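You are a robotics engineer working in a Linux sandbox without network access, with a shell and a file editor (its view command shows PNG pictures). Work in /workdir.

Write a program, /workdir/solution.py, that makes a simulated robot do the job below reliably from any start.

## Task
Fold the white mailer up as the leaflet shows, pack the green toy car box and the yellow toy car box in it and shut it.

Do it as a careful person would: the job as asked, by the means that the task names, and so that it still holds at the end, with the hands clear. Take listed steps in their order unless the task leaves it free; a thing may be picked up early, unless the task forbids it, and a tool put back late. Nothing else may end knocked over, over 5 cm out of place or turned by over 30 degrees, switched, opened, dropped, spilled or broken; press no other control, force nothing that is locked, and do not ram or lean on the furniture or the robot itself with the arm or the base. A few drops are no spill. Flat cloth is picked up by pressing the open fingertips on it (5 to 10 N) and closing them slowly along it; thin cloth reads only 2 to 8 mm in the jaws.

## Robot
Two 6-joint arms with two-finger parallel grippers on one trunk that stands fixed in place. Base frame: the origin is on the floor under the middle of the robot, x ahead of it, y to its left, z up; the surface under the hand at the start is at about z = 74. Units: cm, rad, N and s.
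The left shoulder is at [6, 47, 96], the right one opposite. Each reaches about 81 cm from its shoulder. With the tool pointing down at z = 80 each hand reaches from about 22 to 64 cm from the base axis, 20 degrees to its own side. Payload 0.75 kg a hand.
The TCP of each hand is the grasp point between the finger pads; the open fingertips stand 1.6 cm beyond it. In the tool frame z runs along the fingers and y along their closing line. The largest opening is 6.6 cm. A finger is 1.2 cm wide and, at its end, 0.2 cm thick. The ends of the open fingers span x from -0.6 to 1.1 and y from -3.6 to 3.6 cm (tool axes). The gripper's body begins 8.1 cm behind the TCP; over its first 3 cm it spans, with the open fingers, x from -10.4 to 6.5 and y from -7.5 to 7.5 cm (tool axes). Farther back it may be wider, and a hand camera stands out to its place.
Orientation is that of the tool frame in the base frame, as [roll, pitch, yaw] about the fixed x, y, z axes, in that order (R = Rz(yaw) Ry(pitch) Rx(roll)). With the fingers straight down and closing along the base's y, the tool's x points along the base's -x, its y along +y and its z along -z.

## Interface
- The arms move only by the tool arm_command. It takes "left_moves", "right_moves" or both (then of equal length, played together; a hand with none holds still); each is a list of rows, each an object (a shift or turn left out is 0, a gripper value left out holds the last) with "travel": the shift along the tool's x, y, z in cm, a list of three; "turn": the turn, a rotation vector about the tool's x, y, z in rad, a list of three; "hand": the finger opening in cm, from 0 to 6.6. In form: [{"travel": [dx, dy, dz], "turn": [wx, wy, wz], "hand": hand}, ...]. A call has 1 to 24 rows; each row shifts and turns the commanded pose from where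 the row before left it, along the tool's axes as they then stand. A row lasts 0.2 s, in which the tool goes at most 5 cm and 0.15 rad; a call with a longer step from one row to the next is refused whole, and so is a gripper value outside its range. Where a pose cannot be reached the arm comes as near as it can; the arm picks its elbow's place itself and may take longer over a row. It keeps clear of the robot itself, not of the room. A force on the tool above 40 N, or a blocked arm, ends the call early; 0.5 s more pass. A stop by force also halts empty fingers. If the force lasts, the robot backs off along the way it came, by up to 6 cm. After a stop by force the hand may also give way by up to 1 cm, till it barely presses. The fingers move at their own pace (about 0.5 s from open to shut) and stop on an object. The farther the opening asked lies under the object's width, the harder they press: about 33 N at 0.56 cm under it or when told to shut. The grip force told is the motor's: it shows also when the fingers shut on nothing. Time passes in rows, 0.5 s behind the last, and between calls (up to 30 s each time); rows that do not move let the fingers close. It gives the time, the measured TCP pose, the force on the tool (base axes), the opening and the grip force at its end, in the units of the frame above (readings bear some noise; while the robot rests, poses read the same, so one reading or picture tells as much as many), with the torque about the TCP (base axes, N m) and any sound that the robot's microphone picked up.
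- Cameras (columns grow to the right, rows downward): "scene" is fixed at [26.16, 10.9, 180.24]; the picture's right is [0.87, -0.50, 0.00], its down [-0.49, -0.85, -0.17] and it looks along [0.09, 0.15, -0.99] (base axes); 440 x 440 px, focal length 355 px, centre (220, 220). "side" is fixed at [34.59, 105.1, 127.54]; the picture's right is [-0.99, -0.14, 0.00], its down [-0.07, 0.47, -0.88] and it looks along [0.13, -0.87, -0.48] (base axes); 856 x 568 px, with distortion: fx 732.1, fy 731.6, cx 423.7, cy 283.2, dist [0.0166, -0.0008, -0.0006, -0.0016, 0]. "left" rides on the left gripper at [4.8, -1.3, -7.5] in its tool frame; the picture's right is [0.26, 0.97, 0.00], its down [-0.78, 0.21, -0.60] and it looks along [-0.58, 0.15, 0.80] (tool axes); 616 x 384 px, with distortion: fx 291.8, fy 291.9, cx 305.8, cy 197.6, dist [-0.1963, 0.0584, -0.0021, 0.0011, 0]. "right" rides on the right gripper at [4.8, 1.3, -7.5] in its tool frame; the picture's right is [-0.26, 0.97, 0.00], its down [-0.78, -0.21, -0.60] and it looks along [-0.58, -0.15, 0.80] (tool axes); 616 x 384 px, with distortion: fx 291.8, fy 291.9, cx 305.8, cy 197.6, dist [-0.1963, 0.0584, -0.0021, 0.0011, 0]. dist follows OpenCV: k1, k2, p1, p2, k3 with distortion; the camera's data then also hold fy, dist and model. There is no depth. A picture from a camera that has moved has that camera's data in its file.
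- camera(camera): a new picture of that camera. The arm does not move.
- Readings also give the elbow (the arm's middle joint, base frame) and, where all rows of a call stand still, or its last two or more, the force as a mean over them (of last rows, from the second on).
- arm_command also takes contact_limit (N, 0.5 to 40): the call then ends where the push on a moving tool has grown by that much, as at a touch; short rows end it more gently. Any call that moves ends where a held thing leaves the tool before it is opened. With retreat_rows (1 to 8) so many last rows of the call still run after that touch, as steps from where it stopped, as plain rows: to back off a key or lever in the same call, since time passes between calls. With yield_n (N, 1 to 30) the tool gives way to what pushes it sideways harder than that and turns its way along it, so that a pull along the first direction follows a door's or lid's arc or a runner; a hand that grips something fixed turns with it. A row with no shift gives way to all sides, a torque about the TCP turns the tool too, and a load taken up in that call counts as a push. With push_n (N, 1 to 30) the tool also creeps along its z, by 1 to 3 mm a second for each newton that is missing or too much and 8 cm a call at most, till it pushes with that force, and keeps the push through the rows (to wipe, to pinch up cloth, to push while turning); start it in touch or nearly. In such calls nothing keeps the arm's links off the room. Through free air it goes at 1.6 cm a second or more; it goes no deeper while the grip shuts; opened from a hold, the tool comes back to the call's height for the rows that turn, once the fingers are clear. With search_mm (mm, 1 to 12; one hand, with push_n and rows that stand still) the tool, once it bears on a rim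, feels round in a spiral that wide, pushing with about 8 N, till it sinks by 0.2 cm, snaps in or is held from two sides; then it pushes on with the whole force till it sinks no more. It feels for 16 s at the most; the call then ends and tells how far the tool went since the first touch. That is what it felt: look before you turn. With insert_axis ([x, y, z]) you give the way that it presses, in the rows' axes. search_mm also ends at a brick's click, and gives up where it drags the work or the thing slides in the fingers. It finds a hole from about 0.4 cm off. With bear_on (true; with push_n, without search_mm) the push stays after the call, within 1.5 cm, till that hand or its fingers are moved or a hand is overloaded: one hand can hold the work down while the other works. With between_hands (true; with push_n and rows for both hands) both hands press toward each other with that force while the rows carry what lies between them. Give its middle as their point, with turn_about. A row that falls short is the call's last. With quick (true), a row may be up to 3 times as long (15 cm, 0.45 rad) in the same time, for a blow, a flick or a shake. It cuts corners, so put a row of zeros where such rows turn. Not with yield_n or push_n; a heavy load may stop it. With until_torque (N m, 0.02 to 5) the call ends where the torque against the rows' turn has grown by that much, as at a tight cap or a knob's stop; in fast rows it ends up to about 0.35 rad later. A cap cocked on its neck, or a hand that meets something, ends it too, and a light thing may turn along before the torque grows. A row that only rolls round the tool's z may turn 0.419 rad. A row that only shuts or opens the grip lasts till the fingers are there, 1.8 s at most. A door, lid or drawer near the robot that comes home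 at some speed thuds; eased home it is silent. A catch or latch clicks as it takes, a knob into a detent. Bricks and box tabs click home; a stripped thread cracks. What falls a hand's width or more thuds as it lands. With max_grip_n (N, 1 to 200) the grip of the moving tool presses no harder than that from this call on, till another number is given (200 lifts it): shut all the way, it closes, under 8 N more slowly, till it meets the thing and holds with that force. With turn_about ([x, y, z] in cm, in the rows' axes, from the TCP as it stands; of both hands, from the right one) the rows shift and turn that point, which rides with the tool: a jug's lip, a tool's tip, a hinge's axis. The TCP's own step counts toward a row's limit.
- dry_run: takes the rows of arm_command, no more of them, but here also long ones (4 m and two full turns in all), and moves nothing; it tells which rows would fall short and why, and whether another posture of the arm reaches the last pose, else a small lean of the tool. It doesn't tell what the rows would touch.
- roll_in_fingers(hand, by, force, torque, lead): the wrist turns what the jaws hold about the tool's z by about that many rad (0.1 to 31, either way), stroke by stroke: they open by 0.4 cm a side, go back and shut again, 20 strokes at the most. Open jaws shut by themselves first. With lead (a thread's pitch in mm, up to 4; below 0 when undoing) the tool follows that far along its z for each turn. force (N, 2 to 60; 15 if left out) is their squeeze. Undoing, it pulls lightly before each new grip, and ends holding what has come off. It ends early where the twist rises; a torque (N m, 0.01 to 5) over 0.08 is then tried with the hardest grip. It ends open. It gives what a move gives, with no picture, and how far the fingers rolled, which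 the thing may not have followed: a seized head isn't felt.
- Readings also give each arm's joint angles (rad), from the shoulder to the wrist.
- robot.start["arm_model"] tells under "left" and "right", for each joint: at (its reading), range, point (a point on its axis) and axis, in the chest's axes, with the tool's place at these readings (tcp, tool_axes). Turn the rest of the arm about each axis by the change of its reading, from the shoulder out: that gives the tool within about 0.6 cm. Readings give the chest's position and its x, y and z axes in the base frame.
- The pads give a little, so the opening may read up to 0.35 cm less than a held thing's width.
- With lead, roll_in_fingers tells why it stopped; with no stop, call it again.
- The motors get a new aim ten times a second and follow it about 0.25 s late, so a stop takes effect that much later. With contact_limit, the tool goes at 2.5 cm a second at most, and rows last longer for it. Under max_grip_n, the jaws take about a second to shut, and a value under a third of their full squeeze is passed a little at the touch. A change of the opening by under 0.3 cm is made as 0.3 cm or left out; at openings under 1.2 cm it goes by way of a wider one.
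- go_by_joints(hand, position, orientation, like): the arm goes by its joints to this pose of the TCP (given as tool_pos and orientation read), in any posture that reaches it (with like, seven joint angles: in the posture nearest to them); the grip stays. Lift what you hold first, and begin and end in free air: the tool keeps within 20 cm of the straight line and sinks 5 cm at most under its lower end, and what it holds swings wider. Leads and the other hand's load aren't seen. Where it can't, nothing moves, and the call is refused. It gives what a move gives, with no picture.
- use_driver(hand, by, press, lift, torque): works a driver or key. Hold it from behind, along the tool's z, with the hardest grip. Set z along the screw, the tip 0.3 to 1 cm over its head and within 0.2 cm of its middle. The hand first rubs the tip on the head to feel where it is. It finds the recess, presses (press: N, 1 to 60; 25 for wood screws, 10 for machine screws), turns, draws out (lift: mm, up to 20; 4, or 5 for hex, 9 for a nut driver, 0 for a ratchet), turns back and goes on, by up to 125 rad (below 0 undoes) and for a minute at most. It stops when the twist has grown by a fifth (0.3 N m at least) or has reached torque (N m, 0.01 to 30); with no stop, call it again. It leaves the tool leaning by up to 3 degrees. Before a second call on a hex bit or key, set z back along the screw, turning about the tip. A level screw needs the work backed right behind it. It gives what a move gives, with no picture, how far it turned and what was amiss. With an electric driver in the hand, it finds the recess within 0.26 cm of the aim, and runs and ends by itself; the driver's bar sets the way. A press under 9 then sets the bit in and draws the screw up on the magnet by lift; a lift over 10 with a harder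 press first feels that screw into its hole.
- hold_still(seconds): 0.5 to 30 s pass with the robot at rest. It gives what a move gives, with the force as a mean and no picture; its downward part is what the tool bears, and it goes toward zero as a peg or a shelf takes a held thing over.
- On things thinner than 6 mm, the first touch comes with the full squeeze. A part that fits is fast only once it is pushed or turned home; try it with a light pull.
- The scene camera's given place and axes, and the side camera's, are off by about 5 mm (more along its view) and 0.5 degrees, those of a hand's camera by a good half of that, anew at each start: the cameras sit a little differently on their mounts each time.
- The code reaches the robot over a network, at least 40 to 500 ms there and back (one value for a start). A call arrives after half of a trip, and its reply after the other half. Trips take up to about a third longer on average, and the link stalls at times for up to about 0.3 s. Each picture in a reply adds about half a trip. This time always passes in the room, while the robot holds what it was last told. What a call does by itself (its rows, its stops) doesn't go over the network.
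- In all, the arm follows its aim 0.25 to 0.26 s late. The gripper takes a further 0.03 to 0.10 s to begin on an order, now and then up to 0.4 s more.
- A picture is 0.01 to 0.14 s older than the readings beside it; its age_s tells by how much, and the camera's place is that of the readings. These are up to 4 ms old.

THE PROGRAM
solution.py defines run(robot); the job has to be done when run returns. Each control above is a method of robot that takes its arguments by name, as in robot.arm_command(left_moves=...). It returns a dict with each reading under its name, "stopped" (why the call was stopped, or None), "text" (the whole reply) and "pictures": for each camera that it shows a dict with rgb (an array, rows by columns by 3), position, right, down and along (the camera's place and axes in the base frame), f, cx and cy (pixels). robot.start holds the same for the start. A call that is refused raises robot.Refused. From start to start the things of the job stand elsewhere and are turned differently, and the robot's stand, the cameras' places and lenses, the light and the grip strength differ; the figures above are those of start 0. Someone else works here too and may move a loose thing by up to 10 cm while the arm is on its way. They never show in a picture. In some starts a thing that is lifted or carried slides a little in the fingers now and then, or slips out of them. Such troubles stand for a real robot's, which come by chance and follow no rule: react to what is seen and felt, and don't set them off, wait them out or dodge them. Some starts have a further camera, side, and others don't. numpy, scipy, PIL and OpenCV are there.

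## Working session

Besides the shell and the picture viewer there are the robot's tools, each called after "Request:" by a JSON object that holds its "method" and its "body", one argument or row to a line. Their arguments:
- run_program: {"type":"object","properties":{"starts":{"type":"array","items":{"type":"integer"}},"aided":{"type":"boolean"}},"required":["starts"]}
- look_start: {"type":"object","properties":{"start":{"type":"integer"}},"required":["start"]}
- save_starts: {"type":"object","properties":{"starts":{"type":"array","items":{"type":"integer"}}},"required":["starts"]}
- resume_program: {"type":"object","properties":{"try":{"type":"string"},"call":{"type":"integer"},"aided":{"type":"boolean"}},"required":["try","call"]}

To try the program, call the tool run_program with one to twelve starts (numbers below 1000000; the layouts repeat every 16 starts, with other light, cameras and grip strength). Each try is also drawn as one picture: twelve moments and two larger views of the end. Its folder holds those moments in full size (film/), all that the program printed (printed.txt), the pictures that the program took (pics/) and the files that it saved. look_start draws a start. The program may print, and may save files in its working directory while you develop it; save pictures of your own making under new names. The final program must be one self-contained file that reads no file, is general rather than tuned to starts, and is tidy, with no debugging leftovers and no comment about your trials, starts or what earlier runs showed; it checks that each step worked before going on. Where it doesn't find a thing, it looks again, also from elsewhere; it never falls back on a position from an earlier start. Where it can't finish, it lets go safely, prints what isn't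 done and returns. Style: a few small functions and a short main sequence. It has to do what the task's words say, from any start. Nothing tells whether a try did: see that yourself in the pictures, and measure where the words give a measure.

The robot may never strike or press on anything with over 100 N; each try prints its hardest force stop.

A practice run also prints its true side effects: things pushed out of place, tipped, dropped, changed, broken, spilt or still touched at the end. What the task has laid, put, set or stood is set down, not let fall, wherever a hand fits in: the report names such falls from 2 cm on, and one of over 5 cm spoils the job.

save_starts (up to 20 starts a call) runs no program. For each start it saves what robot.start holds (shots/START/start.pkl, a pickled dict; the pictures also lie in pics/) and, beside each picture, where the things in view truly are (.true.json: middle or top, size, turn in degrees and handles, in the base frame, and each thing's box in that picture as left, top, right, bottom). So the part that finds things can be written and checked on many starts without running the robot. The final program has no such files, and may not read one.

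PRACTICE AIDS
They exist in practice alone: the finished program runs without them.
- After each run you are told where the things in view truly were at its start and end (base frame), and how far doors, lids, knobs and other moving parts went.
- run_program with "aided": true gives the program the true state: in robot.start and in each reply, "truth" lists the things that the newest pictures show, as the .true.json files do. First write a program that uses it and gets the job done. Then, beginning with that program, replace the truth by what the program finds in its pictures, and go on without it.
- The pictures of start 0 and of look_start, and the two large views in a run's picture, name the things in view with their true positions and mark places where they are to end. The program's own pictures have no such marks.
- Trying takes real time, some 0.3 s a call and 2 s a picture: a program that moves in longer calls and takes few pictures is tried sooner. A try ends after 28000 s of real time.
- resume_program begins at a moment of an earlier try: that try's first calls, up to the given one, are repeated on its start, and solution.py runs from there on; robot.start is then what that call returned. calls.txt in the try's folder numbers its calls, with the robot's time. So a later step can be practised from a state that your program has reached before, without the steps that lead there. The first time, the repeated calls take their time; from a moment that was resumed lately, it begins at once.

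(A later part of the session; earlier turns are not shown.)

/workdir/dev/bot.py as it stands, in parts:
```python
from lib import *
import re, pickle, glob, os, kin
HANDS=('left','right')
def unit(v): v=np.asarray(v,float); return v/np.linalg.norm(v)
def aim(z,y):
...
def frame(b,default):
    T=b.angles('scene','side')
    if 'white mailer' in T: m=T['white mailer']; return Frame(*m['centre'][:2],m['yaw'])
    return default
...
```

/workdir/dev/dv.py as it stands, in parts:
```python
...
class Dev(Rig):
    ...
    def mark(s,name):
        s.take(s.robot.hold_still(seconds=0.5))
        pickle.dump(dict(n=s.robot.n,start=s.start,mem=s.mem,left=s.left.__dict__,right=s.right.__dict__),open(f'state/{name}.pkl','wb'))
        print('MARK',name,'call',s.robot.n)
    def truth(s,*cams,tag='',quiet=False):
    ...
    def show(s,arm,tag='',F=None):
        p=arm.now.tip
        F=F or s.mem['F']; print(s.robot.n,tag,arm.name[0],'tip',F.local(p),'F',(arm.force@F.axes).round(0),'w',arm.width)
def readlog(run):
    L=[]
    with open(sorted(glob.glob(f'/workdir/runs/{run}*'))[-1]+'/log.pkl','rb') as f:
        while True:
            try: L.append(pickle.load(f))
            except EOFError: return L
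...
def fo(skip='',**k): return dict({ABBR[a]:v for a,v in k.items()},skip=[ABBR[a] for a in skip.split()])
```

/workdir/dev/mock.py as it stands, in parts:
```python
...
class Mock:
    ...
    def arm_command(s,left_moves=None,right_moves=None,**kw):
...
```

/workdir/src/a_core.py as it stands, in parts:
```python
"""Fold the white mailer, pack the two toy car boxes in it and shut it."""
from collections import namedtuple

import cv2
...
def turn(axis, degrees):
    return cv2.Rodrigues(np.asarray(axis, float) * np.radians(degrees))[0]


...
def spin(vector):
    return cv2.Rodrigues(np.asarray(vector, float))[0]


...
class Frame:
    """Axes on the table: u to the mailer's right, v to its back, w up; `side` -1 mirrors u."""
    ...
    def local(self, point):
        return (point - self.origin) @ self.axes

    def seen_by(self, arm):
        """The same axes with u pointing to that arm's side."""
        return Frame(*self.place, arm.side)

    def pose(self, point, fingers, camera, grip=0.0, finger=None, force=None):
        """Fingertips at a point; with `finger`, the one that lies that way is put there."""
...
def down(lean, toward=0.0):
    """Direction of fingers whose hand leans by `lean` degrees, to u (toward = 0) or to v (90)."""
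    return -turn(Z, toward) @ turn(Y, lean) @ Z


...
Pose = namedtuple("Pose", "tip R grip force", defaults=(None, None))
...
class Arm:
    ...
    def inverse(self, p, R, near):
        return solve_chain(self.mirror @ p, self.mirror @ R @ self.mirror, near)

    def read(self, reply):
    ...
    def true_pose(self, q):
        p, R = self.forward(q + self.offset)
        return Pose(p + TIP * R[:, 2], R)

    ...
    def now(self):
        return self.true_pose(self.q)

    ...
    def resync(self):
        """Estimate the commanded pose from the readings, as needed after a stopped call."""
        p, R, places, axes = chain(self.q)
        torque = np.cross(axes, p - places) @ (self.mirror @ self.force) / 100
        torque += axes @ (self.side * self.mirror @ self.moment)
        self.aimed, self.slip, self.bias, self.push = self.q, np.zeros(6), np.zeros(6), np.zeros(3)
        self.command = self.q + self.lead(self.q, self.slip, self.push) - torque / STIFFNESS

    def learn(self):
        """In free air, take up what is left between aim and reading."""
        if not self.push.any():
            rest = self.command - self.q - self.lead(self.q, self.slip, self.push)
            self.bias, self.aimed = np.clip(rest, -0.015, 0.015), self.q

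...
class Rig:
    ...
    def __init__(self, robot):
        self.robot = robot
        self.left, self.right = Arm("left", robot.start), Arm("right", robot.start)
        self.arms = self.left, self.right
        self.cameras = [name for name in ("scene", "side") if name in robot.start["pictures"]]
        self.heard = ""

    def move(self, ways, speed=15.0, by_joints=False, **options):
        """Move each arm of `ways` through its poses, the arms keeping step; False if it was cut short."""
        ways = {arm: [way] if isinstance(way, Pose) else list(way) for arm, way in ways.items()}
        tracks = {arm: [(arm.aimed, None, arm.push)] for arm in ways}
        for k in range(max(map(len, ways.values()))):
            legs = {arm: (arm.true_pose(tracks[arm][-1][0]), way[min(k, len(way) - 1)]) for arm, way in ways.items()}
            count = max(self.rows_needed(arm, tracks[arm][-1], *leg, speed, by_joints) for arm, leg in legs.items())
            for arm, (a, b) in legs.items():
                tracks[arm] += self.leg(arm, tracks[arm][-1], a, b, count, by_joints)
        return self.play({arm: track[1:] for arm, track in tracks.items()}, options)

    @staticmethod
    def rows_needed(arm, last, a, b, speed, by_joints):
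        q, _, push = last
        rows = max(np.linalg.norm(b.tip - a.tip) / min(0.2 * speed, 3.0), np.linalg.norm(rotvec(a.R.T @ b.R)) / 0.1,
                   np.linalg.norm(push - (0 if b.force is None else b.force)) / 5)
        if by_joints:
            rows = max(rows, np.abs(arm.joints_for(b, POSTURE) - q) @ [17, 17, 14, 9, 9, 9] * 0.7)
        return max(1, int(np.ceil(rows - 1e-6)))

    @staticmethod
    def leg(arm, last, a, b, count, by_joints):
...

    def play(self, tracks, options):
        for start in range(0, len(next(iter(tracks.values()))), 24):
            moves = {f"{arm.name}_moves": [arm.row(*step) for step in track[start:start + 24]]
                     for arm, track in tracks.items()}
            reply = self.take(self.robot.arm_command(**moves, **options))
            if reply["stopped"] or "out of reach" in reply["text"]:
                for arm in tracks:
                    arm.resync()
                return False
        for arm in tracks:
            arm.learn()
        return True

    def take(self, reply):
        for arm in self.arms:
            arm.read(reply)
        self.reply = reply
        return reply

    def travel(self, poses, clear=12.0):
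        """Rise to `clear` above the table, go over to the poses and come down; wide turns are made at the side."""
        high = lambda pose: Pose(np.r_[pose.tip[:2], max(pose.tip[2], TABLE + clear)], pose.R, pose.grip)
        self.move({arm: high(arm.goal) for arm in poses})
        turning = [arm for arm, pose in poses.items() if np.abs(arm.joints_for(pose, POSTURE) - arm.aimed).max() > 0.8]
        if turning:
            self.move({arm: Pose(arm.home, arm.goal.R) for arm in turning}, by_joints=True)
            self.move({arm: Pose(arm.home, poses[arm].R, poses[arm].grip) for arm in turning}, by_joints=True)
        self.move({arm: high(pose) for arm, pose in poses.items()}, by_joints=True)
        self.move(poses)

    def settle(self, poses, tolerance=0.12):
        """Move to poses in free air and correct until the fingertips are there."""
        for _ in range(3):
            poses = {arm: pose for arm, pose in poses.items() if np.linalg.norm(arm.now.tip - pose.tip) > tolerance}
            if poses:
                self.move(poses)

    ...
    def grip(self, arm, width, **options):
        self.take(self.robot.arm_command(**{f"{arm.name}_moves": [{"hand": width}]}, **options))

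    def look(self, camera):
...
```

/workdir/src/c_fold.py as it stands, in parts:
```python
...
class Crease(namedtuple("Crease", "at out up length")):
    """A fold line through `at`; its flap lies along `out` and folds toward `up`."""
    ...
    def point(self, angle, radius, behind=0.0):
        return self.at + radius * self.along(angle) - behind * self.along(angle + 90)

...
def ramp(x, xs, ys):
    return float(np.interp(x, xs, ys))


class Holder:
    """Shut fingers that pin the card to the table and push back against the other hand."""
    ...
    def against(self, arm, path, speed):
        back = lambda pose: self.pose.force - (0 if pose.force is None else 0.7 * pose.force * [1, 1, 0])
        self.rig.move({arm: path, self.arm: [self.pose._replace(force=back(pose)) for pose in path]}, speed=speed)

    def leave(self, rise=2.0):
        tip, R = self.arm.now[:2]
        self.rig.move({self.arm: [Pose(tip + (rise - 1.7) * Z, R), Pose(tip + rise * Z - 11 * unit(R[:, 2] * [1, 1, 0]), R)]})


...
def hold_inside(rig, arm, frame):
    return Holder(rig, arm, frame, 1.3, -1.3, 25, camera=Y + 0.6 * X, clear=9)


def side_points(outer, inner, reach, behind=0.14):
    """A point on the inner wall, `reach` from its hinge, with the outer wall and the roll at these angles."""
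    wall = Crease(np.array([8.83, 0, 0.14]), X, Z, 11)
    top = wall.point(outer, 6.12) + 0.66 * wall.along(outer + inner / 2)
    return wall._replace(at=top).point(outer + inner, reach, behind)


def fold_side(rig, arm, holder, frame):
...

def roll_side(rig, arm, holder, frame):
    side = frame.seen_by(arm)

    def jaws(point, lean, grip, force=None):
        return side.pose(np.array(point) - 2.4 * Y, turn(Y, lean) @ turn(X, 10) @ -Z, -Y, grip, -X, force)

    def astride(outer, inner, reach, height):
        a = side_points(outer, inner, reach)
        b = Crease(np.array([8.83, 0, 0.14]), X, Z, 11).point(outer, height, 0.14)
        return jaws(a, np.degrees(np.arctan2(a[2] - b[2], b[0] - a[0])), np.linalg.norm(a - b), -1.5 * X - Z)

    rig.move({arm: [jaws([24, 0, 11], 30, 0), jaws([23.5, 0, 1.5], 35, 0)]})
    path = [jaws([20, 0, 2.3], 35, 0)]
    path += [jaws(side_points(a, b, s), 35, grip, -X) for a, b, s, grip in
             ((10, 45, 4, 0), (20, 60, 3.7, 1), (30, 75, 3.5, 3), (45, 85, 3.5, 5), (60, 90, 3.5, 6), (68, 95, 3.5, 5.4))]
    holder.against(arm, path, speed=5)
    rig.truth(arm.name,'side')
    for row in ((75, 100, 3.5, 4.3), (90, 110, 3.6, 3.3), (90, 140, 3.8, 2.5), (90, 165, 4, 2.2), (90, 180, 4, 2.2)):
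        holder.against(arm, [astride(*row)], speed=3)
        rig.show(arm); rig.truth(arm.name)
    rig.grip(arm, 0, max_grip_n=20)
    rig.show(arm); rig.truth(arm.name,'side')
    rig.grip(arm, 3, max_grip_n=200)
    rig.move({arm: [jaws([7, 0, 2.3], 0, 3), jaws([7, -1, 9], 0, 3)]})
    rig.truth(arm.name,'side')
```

Request:
{"method": "resume_program", "body": {
  "try": "032_start14",
  "call": 219,
  "aided": true
}}

```text
start 14: the program ran to its end; ended at 424 s after 25 calls; force stops 0; side effects: swap mailer is still touched; swap mailer lid is still touched; picture: runs/033_start14/film.png
truly, at the start (base frame, cm): white mailer middle [32.3, 14.4, 74.1], turned -96.0 degrees; green toy car box middle [49.6, 42.4, 74.9], turned -28.0 degrees; white mailer inside top [32.7, 14.4, 74.3], turned -96.0 degrees; yellow toy car box middle [38.9, -11.4, 74.9], turned 20.0 degrees; white mailer right inner wall middle [30.2, -4.1, 74.1], turned to 0.0 degrees (shut 90.0, open 0.0); white mailer right wall top middle [30.6, -0.8, 74.1], turned to 0.0 degrees (shut 90.0, open 0.0); white mailer right back ear middle [39.3, 2.7, 74.1], turned to 0.0 degrees (shut 90.0, open 0.0); white mailer right outer wall middle [31.0, 2.6, 74.1], turned to -0.0 degrees (shut 90.0, open 0.0); white mailer right lid wing middle [47.8, 2.7, 74.1], turned to 0.0 degrees (shut 90.0, open 0.0); white mailer right front ear middle [22.8, 4.6, 74.1], turned to -0.0 degrees (shut 90.0, open 0.0); white mailer back wall middle [40.7, 13.5, 74.1], turned to -0.0 degrees (shut 90.0, open 0.0); white mailer lid middle [48.9, 12.6, 74.1], turned to -0.0 degrees (shut 90.0, open 0.0); white mailer front wall middle [23.9, 15.4, 74.1], turned to 0.0 degrees (shut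 90.0, open 0.0); white mailer left inner wall middle [34.4, 32.9, 74.1], turned to 0.0 degrees (shut 90.0, open 0.0); white mailer left wall top middle [34.0, 29.6, 74.1], turned to 0.0 degrees (shut 90.0, open 0.0); white mailer left back ear middle [41.8, 24.3, 74.1], turned to 0.0 degrees (shut 90.0, open 0.0)
truly, at the end (base frame, cm): white mailer middle [39.7, 5.6, 74.1], turned -90.0 degrees; green toy car box middle [49.6, 42.4, 74.9], turned -28.0 degrees; white mailer inside top [40.1, 5.6, 74.3], turned -90.0 degrees; yellow toy car box middle [27.0, -24.1, 74.9], turned 0.0 degrees; white mailer left front ear middle [36.5, 14.1, 77.2], turned to 89.5 degrees (shut 90.0, open 0.0); white mailer left inner wall middle [39.6, 13.7, 77.4], turned to 100.5 degrees (shut 90.0, open 0.0); white mailer left outer wall middle [39.6, 14.4, 77.2], turned to 89.6 degrees (shut 90.0, open 0.0); white mailer left wall top middle [39.6, 14.1, 80.3], turned to 78.7 degrees (shut 90.0, open 0.0); white mailer front wall middle [34.1, 5.5, 77.2], turned to 87.5 degrees (shut 90.0, open 0.0); white mailer left back ear middle [42.8, 14.1, 77.2], turned to 89.5 degrees (shut 90.0, open 0.0); white mailer right front ear middle [36.5, -2.6, 77.2], turned to 97.3 degrees (shut 90.0, open 0.0); white mailer back wall middle [45.2, 5.6, 77.2], turned to 86.4 degrees (shut 90.0, open 0.0); white mailer right back ear middle [42.9, -2.7, 77.2], turned to 94.2 degrees (shut 90.0, open 0.0); white mailer right outer wall middle [39.7, -6.3, 74.2], turned to 0.1 degrees (shut 90.0, open 0.0); white mailer lid middle [46.1, 5.6, 85.4], turned to -3.4 degrees (shut 90.0, open 0.0); white mailer left lid wing middle [46.0, 15.5, 85.5], turned to 1.0 degrees (shut 90.0, open 0.0)
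truly, parts that move: white mailer right inner wall turns from 90 (shut) to 0 (open) degrees: 0 at the start, 0 to 0 on the way, 0 at the end; white mailer right wall top turns from 90 (shut) to 0 (open) degrees: 0 at the start, 0 to 0.6 on the way, 0.6 at the end; white mailer right back ear turns from 90 (shut) to 0 (open) degrees: 0 at the start, 0 to 94.3 on the way, 94.2 at the end; white mailer right outer wall turns from 90 (shut) to 0 (open) degrees: -0 at the start, -0 to 0.1 on the way, 0.1 at the end; white mailer right lid wing turns from 90 (shut) to 0 (open) degrees: 0 at the start, 0 to 0 on the way, 0 at the end; white mailer right front ear turns from 90 (shut) to 0 (open) degrees: -0 at the start, -0 to 97.4 on the way, 97.3 at the end; white mailer back wall turns from 90 (shut) to 0 (open) degrees: -0 at the start, -0 to 86.4 on the way, 86.4 at the end; white mailer lid turns from 90 (shut) to 0 (open) degrees: -0 at the start, -3.4 to 0.1 on the way, -3.4 at the end
220 >> ['stopped in row 2 (left hand): the held thing left the tool; the commanded pose is now the measured one']
221 2.2 l tip [-7.9  -2.3   1.49] F [-3. -2. -2.] w 2.21
    [88.9, 80.8, 84.9, 89.8, 89.3] 1.6
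224 >> ['stopped in row 1 (left hand): the held thing left the tool; the commanded pose is now the measured one']
224 1.3 l tip [-8.36 -1.84  1.68] F [-1. -2. -0.] w 1.3
    [89.8, 69.5, 109.0, 89.5, 89.5] 0.1
226 shut l tip [-8.37 -1.85  1.69] F [-0.  0.  2.] w 0.91
    [89.9, 70.1, 109.9, 89.5, 89.5] 10.7
MARK pinched call 228
230 8 l tip [-8.36 -1.85  1.55] F [ 1.  2. 16.] w 0.94
    [89.8, 74.0, 106.2, 89.5, 89.5] 11.4
233 16 l tip [-8.38 -1.96  1.26] F [ 4.  5. 15.] w 0.94
    [89.7, 76.5, 103.7, 89.5, 89.5] 11.8
236 24 l tip [-8.38 -2.19  0.77] F [ 8.  7. 16.] w 0.96
    [89.7, 79.1, 101.3, 89.5, 89.4] 12.1
238 >> ['heard: click, click']
239 tilt l tip [-8.54 -2.19  0.56] F [-5. -1. 11.] w 1.2
    [90.4, 80.2, 100.2, 90.0, 90.0] 8.6
241 open l tip [-8.85 -2.16  0.61] F [-5. -2. 11.] w 1.95
    [89.6, 80.0, 100.1, 89.5, 89.5] 0.2
243 open l tip [-7.13 -2.24  1.19] F [ 7.  4. -5.] w 3.95
    [89.6, 78.7, 100.5, 89.5, 89.5] 0.1
```

```bash
cd /workdir
python3 - <<'E'
s=open('src/a_core.py').read()
i=s.index('    def move('); j=s.index('    @staticmethod\n    def rows_needed')
s=s[:i]+'''    def move(self, ways, speed=15.0, by_joints=False, resume=3, **options):
        """Move each arm of `ways` through its poses, the arms keeping step; False if it was cut short.

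        Card that slides off a finger reads as a lost grip and stops the call; then the way is resumed.
        """
        ways = {arm: [way] if isinstance(way, Pose) else list(way) for arm, way in ways.items()}
        tracks, leg_of_row = {arm: [(arm.aimed, None, arm.push)] for arm in ways}, []
        for k in range(max(map(len, ways.values()))):
            legs = {arm: (arm.true_pose(tracks[arm][-1][0]), way[min(k, len(way) - 1)]) for arm, way in ways.items()}
            count = max(self.rows_needed(arm, tracks[arm][-1], *leg, speed, by_joints) for arm, leg in legs.items())
            leg_of_row += [k] * count
            for arm, (a, b) in legs.items():
                tracks[arm] += self.leg(arm, tracks[arm][-1], a, b, count, by_joints)
        stop = self.play({arm: track[1:] for arm, track in tracks.items()}, options)
        if stop is not None and resume and "left the tool" in self.reply["text"]:
            rest = {arm: way[min(leg_of_row[stop], len(way) - 1):] for arm, way in ways.items()}
            return self.move(rest, speed, by_joints, resume - 1, **options)
        return stop is None

'''+s[j:]
i=s.index('    def play('); j=s.index('    def travel(')
s=s[:i]+'''    def play(self, tracks, options):
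        """Send the tracks; gives the row at which they were stopped, or None."""
        for start in range(0, len(next(iter(tracks.values()))), 24):
            moves = {f"{arm.name}_moves": [arm.row(*step) for step in track[start:start + 24]]
                     for arm, track in tracks.items()}
            reply = self.take(self.robot.arm_command(**moves, **options))
            if reply["stopped"] or "out of reach" in reply["text"]:
                for arm in tracks:
                    arm.resync()
                row = re.search(r"in row (\\d+)", reply["text"])
                return start + (max(int(row[1]) - 1, 0) if row else 0)
        for arm in tracks:
            arm.learn()
        return None

    def take(self, reply):
        for arm in self.arms:
            arm.read(reply)
        self.clicks += sum(line.count("click") for line in reply["text"].splitlines() if line.startswith("heard"))
        self.reply = reply
        return reply

'''+s[j:]
s=s.replace('        self.heard = ""\n','        self.reply, self.clicks = robot.start, 0\n').replace("from collections import namedtuple\n","import re\nfrom collections import namedtuple\n")
open('src/a_core.py','w').write(s)

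s=open('src/c_fold.py').read()
i=s.index('def roll_side')
s=s[:i]+'''def roll_side(rig, arm, holder, frame):
    """One fingertip rolls the inner wall over while the other backs the outer wall; then both pinch it home."""
    side = frame.seen_by(arm)

    def jaws(point, lean, grip, force=None, finger=-X):
        v, forward = ramp(lean, [8, 30], [-1.3, -2.2]), ramp(lean, [8, 30], [15, 10])
        return side.pose(np.array(point) + v * Y, turn(Y, lean) @ turn(X, forward) @ -Z, -Y, grip, finger, force)

    def astride(outer, inner, reach, height):
        a = side_points(outer, inner, reach)
        b = Crease(np.array([8.83, 0, 0.14]), X, Z, 11).point(outer, height, 0.14)
        return jaws(a, np.degrees(np.arctan2(a[2] - b[2], b[0] - a[0])), np.linalg.norm(a - b), -Z)

    def st(tag):
        rig.show(arm,tag); f=rig.reply.get(arm.name+'_gripper_force'); T=rig.truth(arm.name,quiet=True); print('   ',[T[k]['now'] for k in[arm.name+x for x in(' outer wall',' wall top',' inner wall')]+['front wall','back wall','lid'] if k in T],f)

    rig.move({arm: [jaws([24, 0, 11], 30, 0), jaws([23.5, 0, 1.5], 35, 0)]})
    path = [jaws([20, 0, 2.3], 35, 0)]
    path += [jaws(side_points(a, b, s), 35, grip, -X) for a, b, s, grip in
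             ((10, 45, 4, 0), (20, 60, 3.7, 1), (30, 75, 3.5, 3), (45, 85, 3.5, 5), (60, 90, 3.5, 6), (68, 95, 3.5, 5.4))]
    holder.against(arm, path, speed=5)
    path = [astride(*row) for row in ((75, 100, 3.5, 4.3), (88, 110, 3.6, 3.3), (89, 125, 3.9, 2.6), (89, 140, 4.2, 2), (89, 152, 4.8, 1.5))]
    holder.against(arm, path + [jaws([9, 0, 1.5], 5, grip, finger=X) for grip in (2.6, 2.2, 1.7, 1.3)], speed=2)
    st('1.3')
    clicks = rig.clicks
    rig.grip(arm, 0, max_grip_n=12)
    st('shut')
    wall = side.local(arm.now.tip)[0]
    holder.against(arm, [jaws([wall, 0, 1.1], lean, 0, -f * Z)._replace(grip=None) for lean, f in ((5, 12), (2, 24), (-5, 24))], speed=1)
    st('drag')
    holder.against(arm, [jaws([wall, 0, 1], 0, 0)._replace(grip=None)], speed=2)
    rig.grip(arm, 2.6, max_grip_n=200)
    rig.move({arm: [jaws([wall, 0, 1.5], 2, 2.6, finger=0 * X), jaws([wall, 0, 7.5], 2, 2.6, finger=0 * X)]}, speed=8)
    st('open')
    rig.grip(arm, 0)
    holder.against(arm, [jaws([wall - 0.1, 0, 6.6], 2, 0), jaws([wall - 0.1, 0, 6.3], 2, 0, -20 * Z)], speed=2)
    st('press')
    rig.move({arm: [jaws([wall, 0, 7.5], 2, 0), jaws([wall + 9, -2, 10], 2, 0)]}, speed=8)
    st('end')
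'''
open('src/c_fold.py','w').write(s)
E
cat > solution.py <<'E'
import sys; sys.path.insert(0,'/workdir/dev')
from dv import *
def run(robot):
    b=Dev(robot,('031','sideleft')); L,R=b.arms; arm=L; rig=b
    F=b.mem['F']=Frame(39.6,5.6,-90)
    b.mem['folds']=fo(fw=87,bw=87,lfe=90,rfe=90,lbe=90,rbe=90,skip='lfe rfe lbe rbe')
    holder=Holder.__new__(Holder); holder.rig=b; holder.arm=R
    holder.pose=F.seen_by(R).pose([1.3,-1.3,CARD+.05],down(25),Y+.6*X,force=-22*Z)
    roll_side(b,L,holder,F)
    holder.leave(9)
    b.truth('scene','side'); b.mark('left')
    F=b.mem['F']; b.mem['folds']=fo(fw=87,bw=87,low=90,lwt=90,liw=90,rfe=90,rbe=90,lfe=90,lbe=90,skip='lfe rfe lbe rbe')
    H=hold_inside(b,L,F)
    fold_side(b,R,H,F); H.leave(9)
    b.truth('scene','side'); b.mark('tray')
E
python3 dev/mock.py | grep -i 'mock\|fail\|error'
```

```text
214 ** MOCK card ld405-l[17-22]0.3 ld405-lwg[17-22]0.3 of 23
216 ** MOCK card lf-fw[0-0]0.4 ld405-l[0-0]0.3 ld405-lwg[0-0]0.4 of 1
218 ** MOCK card lf-fw[0-7]0.1 ld405-l[0-5]0.3 ld405-lwg[0-7]0.3 of 8
220 ** MOCK card lf-fw[0-4]0.0 ld405-lwg[0-4]0.3 of 5
221 ** MOCK card lf-fw[0-0]0.4 ld405-lwg[0-0]0.4 of 1
222 ** MOCK card ld405-l[0-1]0.3 ld405-lwg[0-0]0.4 ld405-t[1-2]0.3 of 5
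239 ** MOCK card lcam-lwt[4-4]0.4 of 5
248 ** MOCK card lcam-lwt[0-4]0.4 of 5
249 ** MOCK card lcam-lwt[0-3]0.4 of 4
250 ** MOCK card lcam-lwt[0-4]0.4 of 5
253 ** MOCK card lcam-lwt[0-14]0.4 of 15
255 ** MOCK card lcam-lwt[0-10]0.4 of 11
259 ** MOCK card lcam-lwt[0-18]0.4 of 19
260 ** MOCK card lcam-lwt[0-22]0.4 rd405-l[17-22]0.3 rd405-rwg[17-22]0.3 of 23
262 ** MOCK card rf-fw[0-0]0.4 rd405-l[0-0]0.3 rd405-rwg[0-0]0.4 of 1
264 ** MOCK card lcam-lwt[0-7]0.4 rf-fw[0-7]0.1 rd405-l[0-5]0.3 rd405-rwg[0-7]0.3 of 8
266 ** MOCK card lcam-lwt[0-4]0.4 rf-fw[0-4]0.0 rd405-rwg[0-4]0.3 of 5
267 ** MOCK card rf-fw[0-0]0.4 rd405-rwg[0-0]0.4 of 1
268 ** MOCK card rd405-l[0-1]0.3 rd405-rwg[0-0]0.4 rd405-t[1-2]0.3 of 5
271 ** MOCK card lcam-lwt[0-6]0.4 of 7
mock done 278 calls 356 rows
```

```bash
cd /workdir && sed -i 's/1.3, -1.3, 25, camera=Y + 0.6 \* X, clear=9/1.5, -1.3, 22, camera=Y + 0.5 * X, clear=9/' src/c_fold.py && sed -i 's/return Holder(rig, arm, frame, 1.5, -1.3, 22/return Holder(rig, arm, frame, 1.5, -1.3, 22/' src/c_fold.py && python3 dev/mock.py | grep -i 'hands\|fail\|error\|lcam\|done'
```

```text
mock done 278 calls 355 rows
```

Request:
{"method": "resume_program", "body": {
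  "try": "031_start14",
  "call": 211,
  "aided": true
}}

```text
start 14: the program ran to its end; ended at 506 s after 68 calls; force stops 0; side effects: none; picture: runs/034_start14/film.png
truly, at the start (base frame, cm): white mailer middle [32.3, 14.4, 74.1], turned -96.0 degrees; green toy car box middle [49.6, 42.4, 74.9], turned -28.0 degrees; white mailer inside top [32.7, 14.4, 74.3], turned -96.0 degrees; yellow toy car box middle [38.9, -11.4, 74.9], turned 20.0 degrees; white mailer right inner wall middle [30.2, -4.1, 74.1], turned to 0.0 degrees (shut 90.0, open 0.0); white mailer right wall top middle [30.6, -0.8, 74.1], turned to 0.0 degrees (shut 90.0, open 0.0); white mailer right back ear middle [39.3, 2.7, 74.1], turned to 0.0 degrees (shut 90.0, open 0.0); white mailer right outer wall middle [31.0, 2.6, 74.1], turned to -0.0 degrees (shut 90.0, open 0.0); white mailer right lid wing middle [47.8, 2.7, 74.1], turned to 0.0 degrees (shut 90.0, open 0.0); white mailer right front ear middle [22.8, 4.6, 74.1], turned to -0.0 degrees (shut 90.0, open 0.0); white mailer back wall middle [40.7, 13.5, 74.1], turned to -0.0 degrees (shut 90.0, open 0.0); white mailer lid middle [48.9, 12.6, 74.1], turned to -0.0 degrees (shut 90.0, open 0.0); white mailer front wall middle [23.9, 15.4, 74.1], turned to 0.0 degrees (shut 90.0, open 0.0); white mailer left inner wall middle [34.4, 32.9, 74.1], turned to 0.0 degrees (shut 90.0, open 0.0); white mailer left wall top middle [34.0, 29.6, 74.1], turned to 0.0 degrees (shut 90.0, open 0.0); white mailer left back ear middle [41.8, 24.3, 74.1], turned to 0.0 degrees (shut 90.0, open 0.0)
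truly, at the end (base frame, cm): white mailer middle [39.5, 5.6, 74.1], turned -84.0 degrees; green toy car box middle [49.6, 42.4, 74.9], turned -28.0 degrees; white mailer inside top [39.9, 5.6, 74.3], turned -84.0 degrees; yellow toy car box middle [27.0, -24.1, 74.9], turned 0.0 degrees; white mailer left lid wing middle [43.9, 16.0, 85.5], turned to 0.9 degrees (shut 90.0, open 0.0); white mailer left wall top middle [38.6, 14.1, 80.3], turned to 79.8 degrees (shut 90.0, open 0.0); white mailer left outer wall middle [38.5, 14.4, 77.2], turned to 89.6 degrees (shut 90.0, open 0.0); white mailer left inner wall middle [38.6, 13.7, 77.4], turned to 99.4 degrees (shut 90.0, open 0.0); white mailer left front ear middle [35.5, 13.7, 77.1], turned to 89.5 degrees (shut 90.0, open 0.0); white mailer right wall top middle [40.3, -2.9, 80.2], turned to 92.6 degrees (shut 90.0, open 0.0); white mailer right front ear middle [37.3, -3.2, 77.1], turned to 89.5 degrees (shut 90.0, open 0.0); white mailer right outer wall middle [40.4, -3.2, 77.2], turned to 89.5 degrees (shut 90.0, open 0.0); white mailer right inner wall middle [40.3, -2.5, 77.2], turned to 86.7 degrees (shut 90.0, open 0.0); white mailer lid middle [44.9, 6.2, 85.5], turned to -0.4 degrees (shut 90.0, open 0.0); white mailer right lid wing middle [45.9, -3.7, 85.5], turned to 1.4 degrees (shut 90.0, open 0.0); white mailer back wall middle [44.8, 6.1, 77.2], turned to 89.7 degrees (shut 90.0, open 0.0)
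truly, parts that move: white mailer right inner wall turns from 90 (shut) to 0 (open) degrees: 0 at the start, 0 to 108.9 on the way, 86.7 at the end; white mailer right wall top turns from 90 (shut) to 0 (open) degrees: 0 at the start, 0 to 94.5 on the way, 92.6 at the end; white mailer right back ear turns from 90 (shut) to 0 (open) degrees: 0 at the start, 0 to 94.3 on the way, 89.5 at the end; white mailer right outer wall turns from 90 (shut) to 0 (open) degrees: -0 at the start, -0 to 89.8 on the way, 89.5 at the end; white mailer right lid wing turns from 90 (shut) to 0 (open) degrees: 0 at the start, -1.3 to 1.4 on the way, 1.4 at the end; white mailer right front ear turns from 90 (shut) to 0 (open) degrees: -0 at the start, -0 to 97.4 on the way, 89.5 at the end; white mailer back wall turns from 90 (shut) to 0 (open) degrees: -0 at the start, -0 to 89.7 on the way, 89.7 at the end; white mailer lid turns from 90 (shut) to 0 (open) degrees: -0 at the start, -0.4 to 0.1 on the way, -0.4 at the end
214 >> ['stopped in row 23 (left hand): the held thing left the tool; the commanded pose is now the measured one']
215 1.3 l tip [-8.22 -1.49  1.56] F [2. 1. 3.] w 1.35
    [89.6, 68.7, 106.7, 85.3, 81.8, 0.1] 0.6
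217 shut l tip [-8.37 -1.4   1.51] F [-1.  1.  9.] w 0.91
    [89.9, 69.9, 110.2, 85.3, 81.9, 0.1] 18.4
219 drag l tip [-8.42 -1.39  1.15] F [-4. -2. 26.] w 0.88
    [90.3, 72.5, 107.7, 85.3, 82.2, 0.1] 17.5
223 open l tip [-8.66 -1.15  7.06] F [-1. -0. -4.] w 2.65
    [89.8, 72.1, 106.9, 85.3, 82.3, 0.1] 0.1
226 >> ['heard: click, click']
226 press l tip [-8.25 -1.08  6.68] F [ 0.  3. 24.] w 0.0
    [90.4, 79.5, 99.7, 85.5, 82.6, 0.1] 22.8
228 end l tip [-17.31  -3.18  10.  ] F [ 4.  4. -1.] w 0.0
    [89.6, 79.9, 99.3, 88.0, 87.8, 0.0] 22.6
232  T [39.2, 5.0, 74.1] -89.0  lbe:90 lfe:90 liw:99 llw:1 low:90 lwt:80 rbe:94 rfe:97 rwt:1
MARK left call 233
floor [ 1.09 -0.17  0.06]
edge [ 0.16 -0.16  0.07]
252  T [39.2, 5.0, 74.1] -89.0  bw:88 fw:88 lfe:90 liw:99 low:90 lwt:80 rbe:94 rfe:97 riw:14 rwt:2
255  T [39.2, 5.0, 74.1] -89.0  bw:88 fw:88 lbe:90 lfe:90 liw:99 low:90 lwt:80 rbe:94 rfe:97 riw:39 rwt:52
257  T [39.2, 5.0, 74.1] -89.0  bw:88 fw:88 lbe:90 lfe:90 liw:99 low:90 lwt:80 rbe:94 rfe:97 riw:18
MARK sideright call 258
261 1.3 r tip [ 8.09 -0.42  2.47] F [-12.   9.   1.] w 2.08
    [89.0, 93.0, 69.5, 88.1, 87.9] 29.0
263 shut r tip [ 8.07 -0.49  2.49] F [-11.  10.   0.] w 2.0
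    [88.9, 89.7, 74.2, 88.1, 87.9] 13.6
265 drag r tip [8.61 0.45 2.59] F [20. -6. 32.] w 2.08
    [89.8, 69.5, 108.9, 88.1, 88.0] 10.2
268 >> ["right hand out of reach, approached as far as the arm can: row 1 (row 1: the arm can't take that pose from thi"]
269 open r tip [ 8.53 -4.09  6.42] F [-4.  3. -3.] w 2.63
    [89.6, 79.4, 99.8, 87.8, 89.7] 0.0
271 >> ['heard: click, click']
272 press r tip [ 7.61 -3.82  5.32] F [-4.  1. 16.] w 0.0
    [89.6, 92.5, 87.9, 89.3, 89.7] 24.2
274 end r tip [17.42 -6.82  8.63] F [-6.  4. -2.] w 0.0
    [89.5, 92.6, 86.7, 89.3, 89.7, -0.4] 24.0
278  T [39.5, 5.6, 74.1] -84.0  bw:90 lfe:90 liw:99 llw:1 low:90 lwt:80 rbe:90 rfe:90 riw:87 rlw:1 row:90 rwt:93
MARK tray call 279
```

```bash
cd /workdir
python3 - <<'E'
import sys; sys.path.insert(0,'/workdir/dev')
from dv import *
L=readlog('034')
for l in L:
    if 257<=l['n']<=274 and l['kind']=='arm_command':
        r=l['r']; print(l['n'],r['t'],len(l['kw']['right_moves']),np.delete(r['right_joint angles'],2),r['right_width'],r['right_gripper_force'],r['right_contact_force'],r['left_contact_force'],'left_moves' in l['kw'])
print([l for l in L if l['n']==268][0]['r']['text'][:500])
st=pickle.load(open('runs/034_start14/state/sideright.pkl','rb'))
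a=Arm('right',st['start']); a.__dict__.update(st['right']); q=a.command; p,R=a.forward(q)
for l in L:
    if 259<=l['n']<=268 and l['kind']=='arm_command':
        for i,m in enumerate(l['kw']['right_moves']):
            p=p+R@m.get('travel',[0,0,0]); R=R@spin(m.get('turn',[0,0,0])); q=a.inverse(p,R,q)
            if l['n'] in(261,) and i%2==0 or i==len(l['kw']['right_moves'])-1: print(l['n'],i,q)
E
sed -n 255,275p runs/034_start14/calls.txt | cut -c1-150
```

```text
259 472.7 7 [ 0.53  0.46  2.24  1.65  0.36 -0.91] 0.0 26.1 [-0.1, 1.4, 3.1] [-2.8, 4.0, 28.8] False
260 477.2 19 [0.82 0.51 1.88 1.01 0.28 0.04] 5.38 1.0 [-3.2, -5.2, 3.2] [-3.6, 5.0, 28.4] True
261 482.6 23 [ 0.98  0.74  1.44 -0.18  0.7   1.22] 2.08 29.0 [8.8, 12.3, 1.1] [-1.6, 2.0, 25.8] True
263 483.9 1 [ 0.98  0.73  1.44 -0.19  0.69  1.22] 2.0 13.6 [9.7, 11.6, 0.5] [-0.9, 2.8, 26.5] False
265 488.2 14 [ 0.99  0.82  1.25 -0.25  0.94  1.29] 2.08 10.2 [-5.9, -20.1, 31.9] [0.9, 0.7, 27.6] True
267 490.3 5 [ 0.99  0.78  1.35 -0.27  0.81  1.25] 1.2 8.2 [12.1, 8.9, 4.0] [-2.1, 4.6, 29.9] True
268 492.2 1 [ 0.99  0.78  1.35 -0.26  0.81  1.25] 2.63 0.0 [-3.0, -3.6, 1.4] [-1.8, 3.9, 26.0] False
269 494.2 6 [ 1.03  0.64  1.48 -0.25  0.81  1.29] 2.63 0.0 [3.0, 4.4, -3.4] [-1.4, 4.5, 28.6] False
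271 495.5 1 [ 1.03  0.63  1.48 -0.25  0.81  1.28] 0.0 24.8 [2.1, 4.4, 0.2] [-2.0, 4.6, 28.4] False
272 497.9 8 [ 1.02  0.67  1.45 -0.21  0.77  1.28] 0.0 24.2 [0.4, 4.1, 16.4] [-0.8, 4.7, 25.2] True
274 500.9 10 [ 0.95  0.36  1.89 -0.25  0.65  1.27] 0.0 24.0 [3.7, 6.1, -1.5] [-1.6, 4.0, 26.3] False
t: 492.2
left_tool_pos: [37.35, 6.86, 75.57]
left_orientation: [2.805, 0.094, 0.33]
left_contact_force: [-1.8, 3.9, 26.0]
left_mean force: [-1.77, 4.22, 26.24]
left_moment: [-0.02, 0.05, 0.12]
left_width: 0.0
left_gripper_force: 22.5
left_joint angles: [0.824, 0.698, 0.0, 1.641, 0.412, 0.565, -2.295]
left_elbow: [22.21, 29.48, 115.2]
right_tool_pos: [39.2, -3.12, 77.89]
right_orientation: [3.039, 0.267, 3.026]
right_contact_force: [-3.0, -3.6, 1.4]
right_mean force: [-2.38, -3.71, 0.53]
right_mo
259 6 [ 0.51  0.45  2.24  1.69  0.37 -0.95]
260 18 [0.82 0.5  1.87 1.03 0.27 0.02]
261 0 [ 0.82  0.51  1.87  1.09  0.27 -0.04]
261 2 [ 0.82  0.52  1.86  1.21  0.27 -0.15]
261 4 [ 0.84  0.54  1.83  1.11  0.26 -0.03]
261 6 [0.86 0.56 1.77 0.8  0.28 0.28]
261 8 [0.89 0.58 1.71 0.53 0.32 0.55]
261 10 [0.91 0.61 1.67 0.35 0.35 0.73]
261 12 [0.92 0.63 1.64 0.21 0.39 0.86]
261 14 [0.94 0.65 1.61 0.1  0.43 0.96]
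261 16 [ 0.96  0.68  1.54 -0.05  0.52  1.09]
261 18 [ 0.99  0.73  1.46 -0.16  0.65  1.18]
261 20 [ 1.    0.72  1.43 -0.21  0.72  1.21]
261 22 [ 0.99  0.71  1.46 -0.21  0.7   1.2 ]
263 0 [ 0.99  0.71  1.46 -0.21  0.7   1.2 ]
265 13 [ 1.06  0.9   1.28 -0.27  0.97  1.22]
267 4 [ 1.03  0.78  1.37 -0.27  0.83  1.22]
268 0 [ 1.03  0.78  1.37 -0.27  0.83  1.22]
255 466.0 s camera
256 469.0 s arm_command
257 469.2 s camera
258 470.5 s hold_still
259 472.7 s arm_command
260 477.2 s arm_command
261 482.6 s arm_command
262 482.9 s camera
263 483.9 s arm_command
264 484.1 s camera
265 488.2 s arm_command
266 488.4 s camera
267 490.3 s arm_command
268 492.2 s arm_command
269 494.2 s arm_command
270 494.3 s camera
271 495.5 s arm_command
272 497.9 s arm_command
273 498.1 s camera
274 500.9 s arm_command
275 501.2 s camera
```

```bash
cd /workdir && python3 - <<'E'
import sys; sys.path.insert(0,'/workdir/dev')
from dv import *
L=readlog('034')
for l in L:
    if l['kind']=='camera' and l['n']>250:
        T={t['name']:t for t in l['r']['truth']}; m=T.get('white mailer',{}); print(l['n'],m.get('centre'),m.get('yaw'),m.get('tilt'),T.get('white mailer right outer wall',{}).get('pivot'))
st=pickle.load(open('runs/034_start14/state/sideright.pkl','rb')); print(st['right']['bias'],st['right']['offset'])
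E
python3 dev/mont.py last right 3 0.7 2:
```

```text
252 [39.2, 5.0, 74.1] -89.0 0 [39.3, -3.8, 74.1]
255 [39.2, 5.0, 74.1] -89.0 0 None
257 [39.2, 5.0, 74.1] -89.0 0 None
262 [39.3, 4.9, 74.1] -89.0 0 [39.4, -3.9, 74.2]
264 [39.3, 4.9, 74.1] -89.0 0 [39.4, -3.9, 74.1]
266 [39.9, 5.3, 74.1] -84.0 0 [40.8, -3.5, 74.1]
270 [39.9, 5.3, 74.1] -84.0 0 [40.8, -3.5, 74.1]
273 [39.9, 5.3, 74.1] -84.0 0 [40.8, -3.5, 74.1]
275 [39.9, 5.1, 74.1] -84.0 0 [40.8, -3.6, 74.1]
277 [39.5, 5.6, 74.1] -84.0 0 [40.4, -3.2, 74.1]
278 [39.5, 5.6, 74.1] -84.0 0 [40.4, -3.2, 74.1]
[-0.   -0.01  0.    0.   -0.01 -0.  ] [ 0.01  0.01 -0.02 -0.03  0.05 -0.05]
/workdir/runs/034_start14 7 (807, 1293, 3)
```

View /workdir/view/a.png

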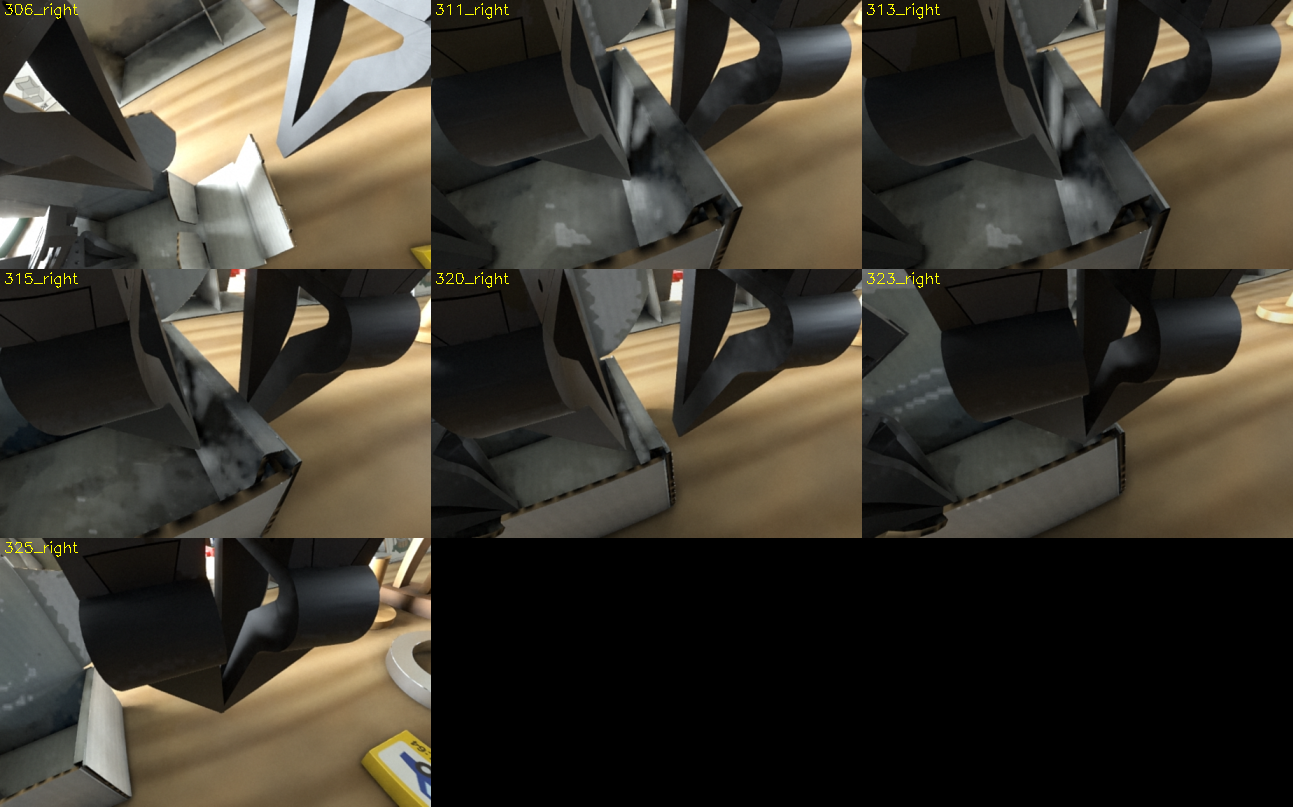

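```bash
cd /workdir && python3 - <<'E'
import sys; sys.path.insert(0,'/workdir/dev')
from dv import *
L=readlog('034')
for n in(268,226,214):
    t=[l for l in L if l['n']==n][0]['r']; print(n,t['stopped'],[x for x in t['text'].split('\n') if not re.match('left_|right_|chest',x)], [k for k in t if not re.match('left_|right_|chest',k)])
E
```

```text
268 None ['t: 492.2', "right hand out of reach, approached as far as the arm can: row 1 (row 1: the arm can't take that pose from this posture; short by 0.0 cm and 0.122 rad)", "right joints allow a turn about the tool's z of: [1.745, -4.189]"] ['stopped', 'text', 't', 'right hand out of reach, approached as far as the arm can', "right joints allow a turn about the tool's z of", 'truth', 'pictures']
226 None ['t: 413.2', "left joints allow a turn about the tool's z of: [4.014, -1.92]", "right joints allow a turn about the tool's z of: [4.887, -1.047]", 'heard: click, click'] ['stopped', 'text', 't', "left joints allow a turn about the tool's z of", "right joints allow a turn about the tool's z of", 'heard', 'truth', 'pictures']
214 stopped in row 23 (left hand): the held thing left the tool; the commanded pose is now the measured one ['t: 399.2', "left joints allow a turn about the tool's z of: [4.014, -1.92]", "right joints allow a turn about the tool's z of: [4.887, -1.047]", 'stopped in row 23 (left hand): the held thing left the tool; the commanded pose is now the measured one'] ['stopped', 'text', 't', "left joints allow a turn about the tool's z of", "right joints allow a turn about the tool's z of", 'stopped in row 23 (left hand)', 'truth', 'pictures']
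```

```bash
cd /workdir && python3 - <<'E'
s=open('src/a_core.py').read()
s=s.replace('''        self.take(self.robot.arm_command(**{f"{arm.name}_moves": [{"hand": width}]}, **options))
''','''        reply = self.take(self.robot.arm_command(**{f"{arm.name}_moves": [{"hand": width}]}, **options))
        if reply["stopped"] or "out of reach" in reply["text"]:
            arm.resync()
''')
s=s.replace('''sum(line.count("click") for line in reply["text"].splitlines() if line.startswith("heard"))''','''str(reply.get("heard")).count("click")''')
open('src/a_core.py','w').write(s)
s=open('src/c_fold.py').read()
s=s.replace('''        tip, R = self.arm.now[:2]
        self.rig.move({self.arm: [Pose(tip + (rise''','''        self.rig.move({self.arm: self.pose._replace(force=-3 * Z)})
        tip, R = self.arm.now[:2]
        self.rig.move({self.arm: [Pose(tip + (rise''')
s=s.replace('''        v, forward = ramp(lean, [8, 30], [-1.3, -2.2]), ramp(lean, [8, 30], [15, 10])
        return side.pose(np.array(point) + v * Y, turn(Y, lean) @ turn(X, forward) @ -Z, -Y, grip, finger, force)
''','''        v, forward = ramp(lean, [5, 16], [-0.9, -2.4]), ramp(lean, [16, 30], [13, 10])
        return side.pose(np.array(point) + v * Y, turn(Y, lean) @ turn(X, forward) @ -Z, -Y, grip, finger, force)
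''')
i=s.index("    path = [astride(*row)")
s=s[:i]+'''    path = [astride(*row) for row in ((75, 100, 3.5, 4.3), (88, 110, 3.6, 3.3), (89, 125, 3.9, 2.6), (89, 138, 4.2, 2))]
    path += [jaws([9, 0, w], lean, 4, -2 * Z, X) for w, lean in ((1.6, 12), (1.1, 4))]
    holder.against(arm, path, speed=2)
    st('low')
    holder.against(arm, [jaws([9, 0, 1.2], 4, grip, -Z, X) for grip in (3.4, 2.8, 2.2, 1.7, 1.3)], speed=2)
    st('1.3')
    rig.grip(arm, 0, max_grip_n=8)
    st('shut')
    wall = side.local(arm.now.tip)[0]
    holder.against(arm, [jaws([wall, 0, w], lean, 0, -f * Z)._replace(grip=None) for w, lean, f in ((1.1, 4, 12), (0.8, 1, 20), (0.5, -3, 20))], speed=1)
    st('drag')
    holder.against(arm, [jaws([wall, 0, 0.5], 0, 0)._replace(grip=None)], speed=2)
    rig.grip(arm, 2.6, max_grip_n=200)
    rig.move({arm: [jaws([wall, 0, w], 2, 2.6, finger=0 * X) for w in (1.5, 7.6)]}, speed=8)
    st('open')
    rig.grip(arm, 0.35)
    top = lambda w, force=None: jaws([wall - 0.15, 0, w], 2, 0.35, force, 0 * X)
    rig.settle({arm: top(7.2)})
    holder.against(arm, [top(6.5), top(6.35, -20 * Z)], speed=2)
    st('press')
    holder.against(arm, [top(6.4), top(7), top(6.4), top(6.35, -20 * Z)], speed=2)
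    st('press')
    rig.move({arm: [top(6.4), top(7.5), jaws([wall, -2, 8], 2, 0), jaws([wall + 9, -2, 10], 2, 0)]}, speed=8)
    st('end')
'''
open('src/c_fold.py','w').write(s)
E
cat > solution.py <<'E'
import sys; sys.path.insert(0,'/workdir/dev')
from dv import *
def run(robot):
    b=Dev(robot,('034','sideright')); L,R=b.arms
    F=b.mem['F']=Frame(39.2,5.0,-89)
    b.mem['folds']=fo(fw=88,bw=88,low=90,lwt=90,liw=90,rfe=90,rbe=90,lfe=90,lbe=90,skip='lfe rfe lbe rbe')
    holder=Holder.__new__(Holder); holder.rig=b; holder.arm=L
    holder.pose=F.seen_by(L).pose([1.5,-1.3,CARD+.05],down(22),Y+.5*X,force=-22*Z)
    roll_side(b,R,holder,F)
    holder.leave(9)
    b.truth('scene','side'); b.mark('tray')
E
python3 dev/mock.py | grep -i 'mock\|fail\|error'
```

```text
261 ** MOCK {'hands': -0.5}
261 ** MOCK card rd405-rwg[16-21]0.0 rd405-l[17-21]0.0 rd405-t[18-21]0.0 of 22
263 ** MOCK {'hands': -0.4}
263 ** MOCK card rd405-l[0-4]0.0 rd405-t[0-4]0.0 rd405-rwg[0-4]0.0 of 5
265 ** MOCK card rd405-l[0-0]0.0 rd405-t[0-0]0.1 rd405-rwg[0-0]0.0 of 1
267 ** MOCK {'hands': -0.2}
267 ** MOCK card rd405-l[0-6]0.0 rd405-t[0-6]0.0 rd405-rwg[0-6]0.0 rf-fw[5-6]0.3 of 7
269 ** MOCK {'hands': -0.1}
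269 ** MOCK card rf-fw[0-2]0.3 rd405-l[0-3]0.0 rd405-t[0-3]0.1 rd405-rwg[0-3]0.0 of 4
270 ** MOCK card rd405-l[0-0]0.0 rd405-t[0-0]0.1 rd405-rwg[0-0]0.0 of 1
271 ** MOCK {'hands': -0.1}
271 ** MOCK card rd405-l[0-1]0.0 rd405-t[0-4]0.0 rd405-rwg[0-1]0.0 of 5
273 ** MOCK card rd405-t[0-0]0.0 of 1
274 ** MOCK card rd405-t[0-0]0.0 of 1
275 ** MOCK card rd405-t[0-5]0.0 of 6
277 ** MOCK card rd405-t[0-11]0.0 of 12
279 ** MOCK card rd405-t[0-5]0.0 of 13
mock done 285 calls 115 rows
```

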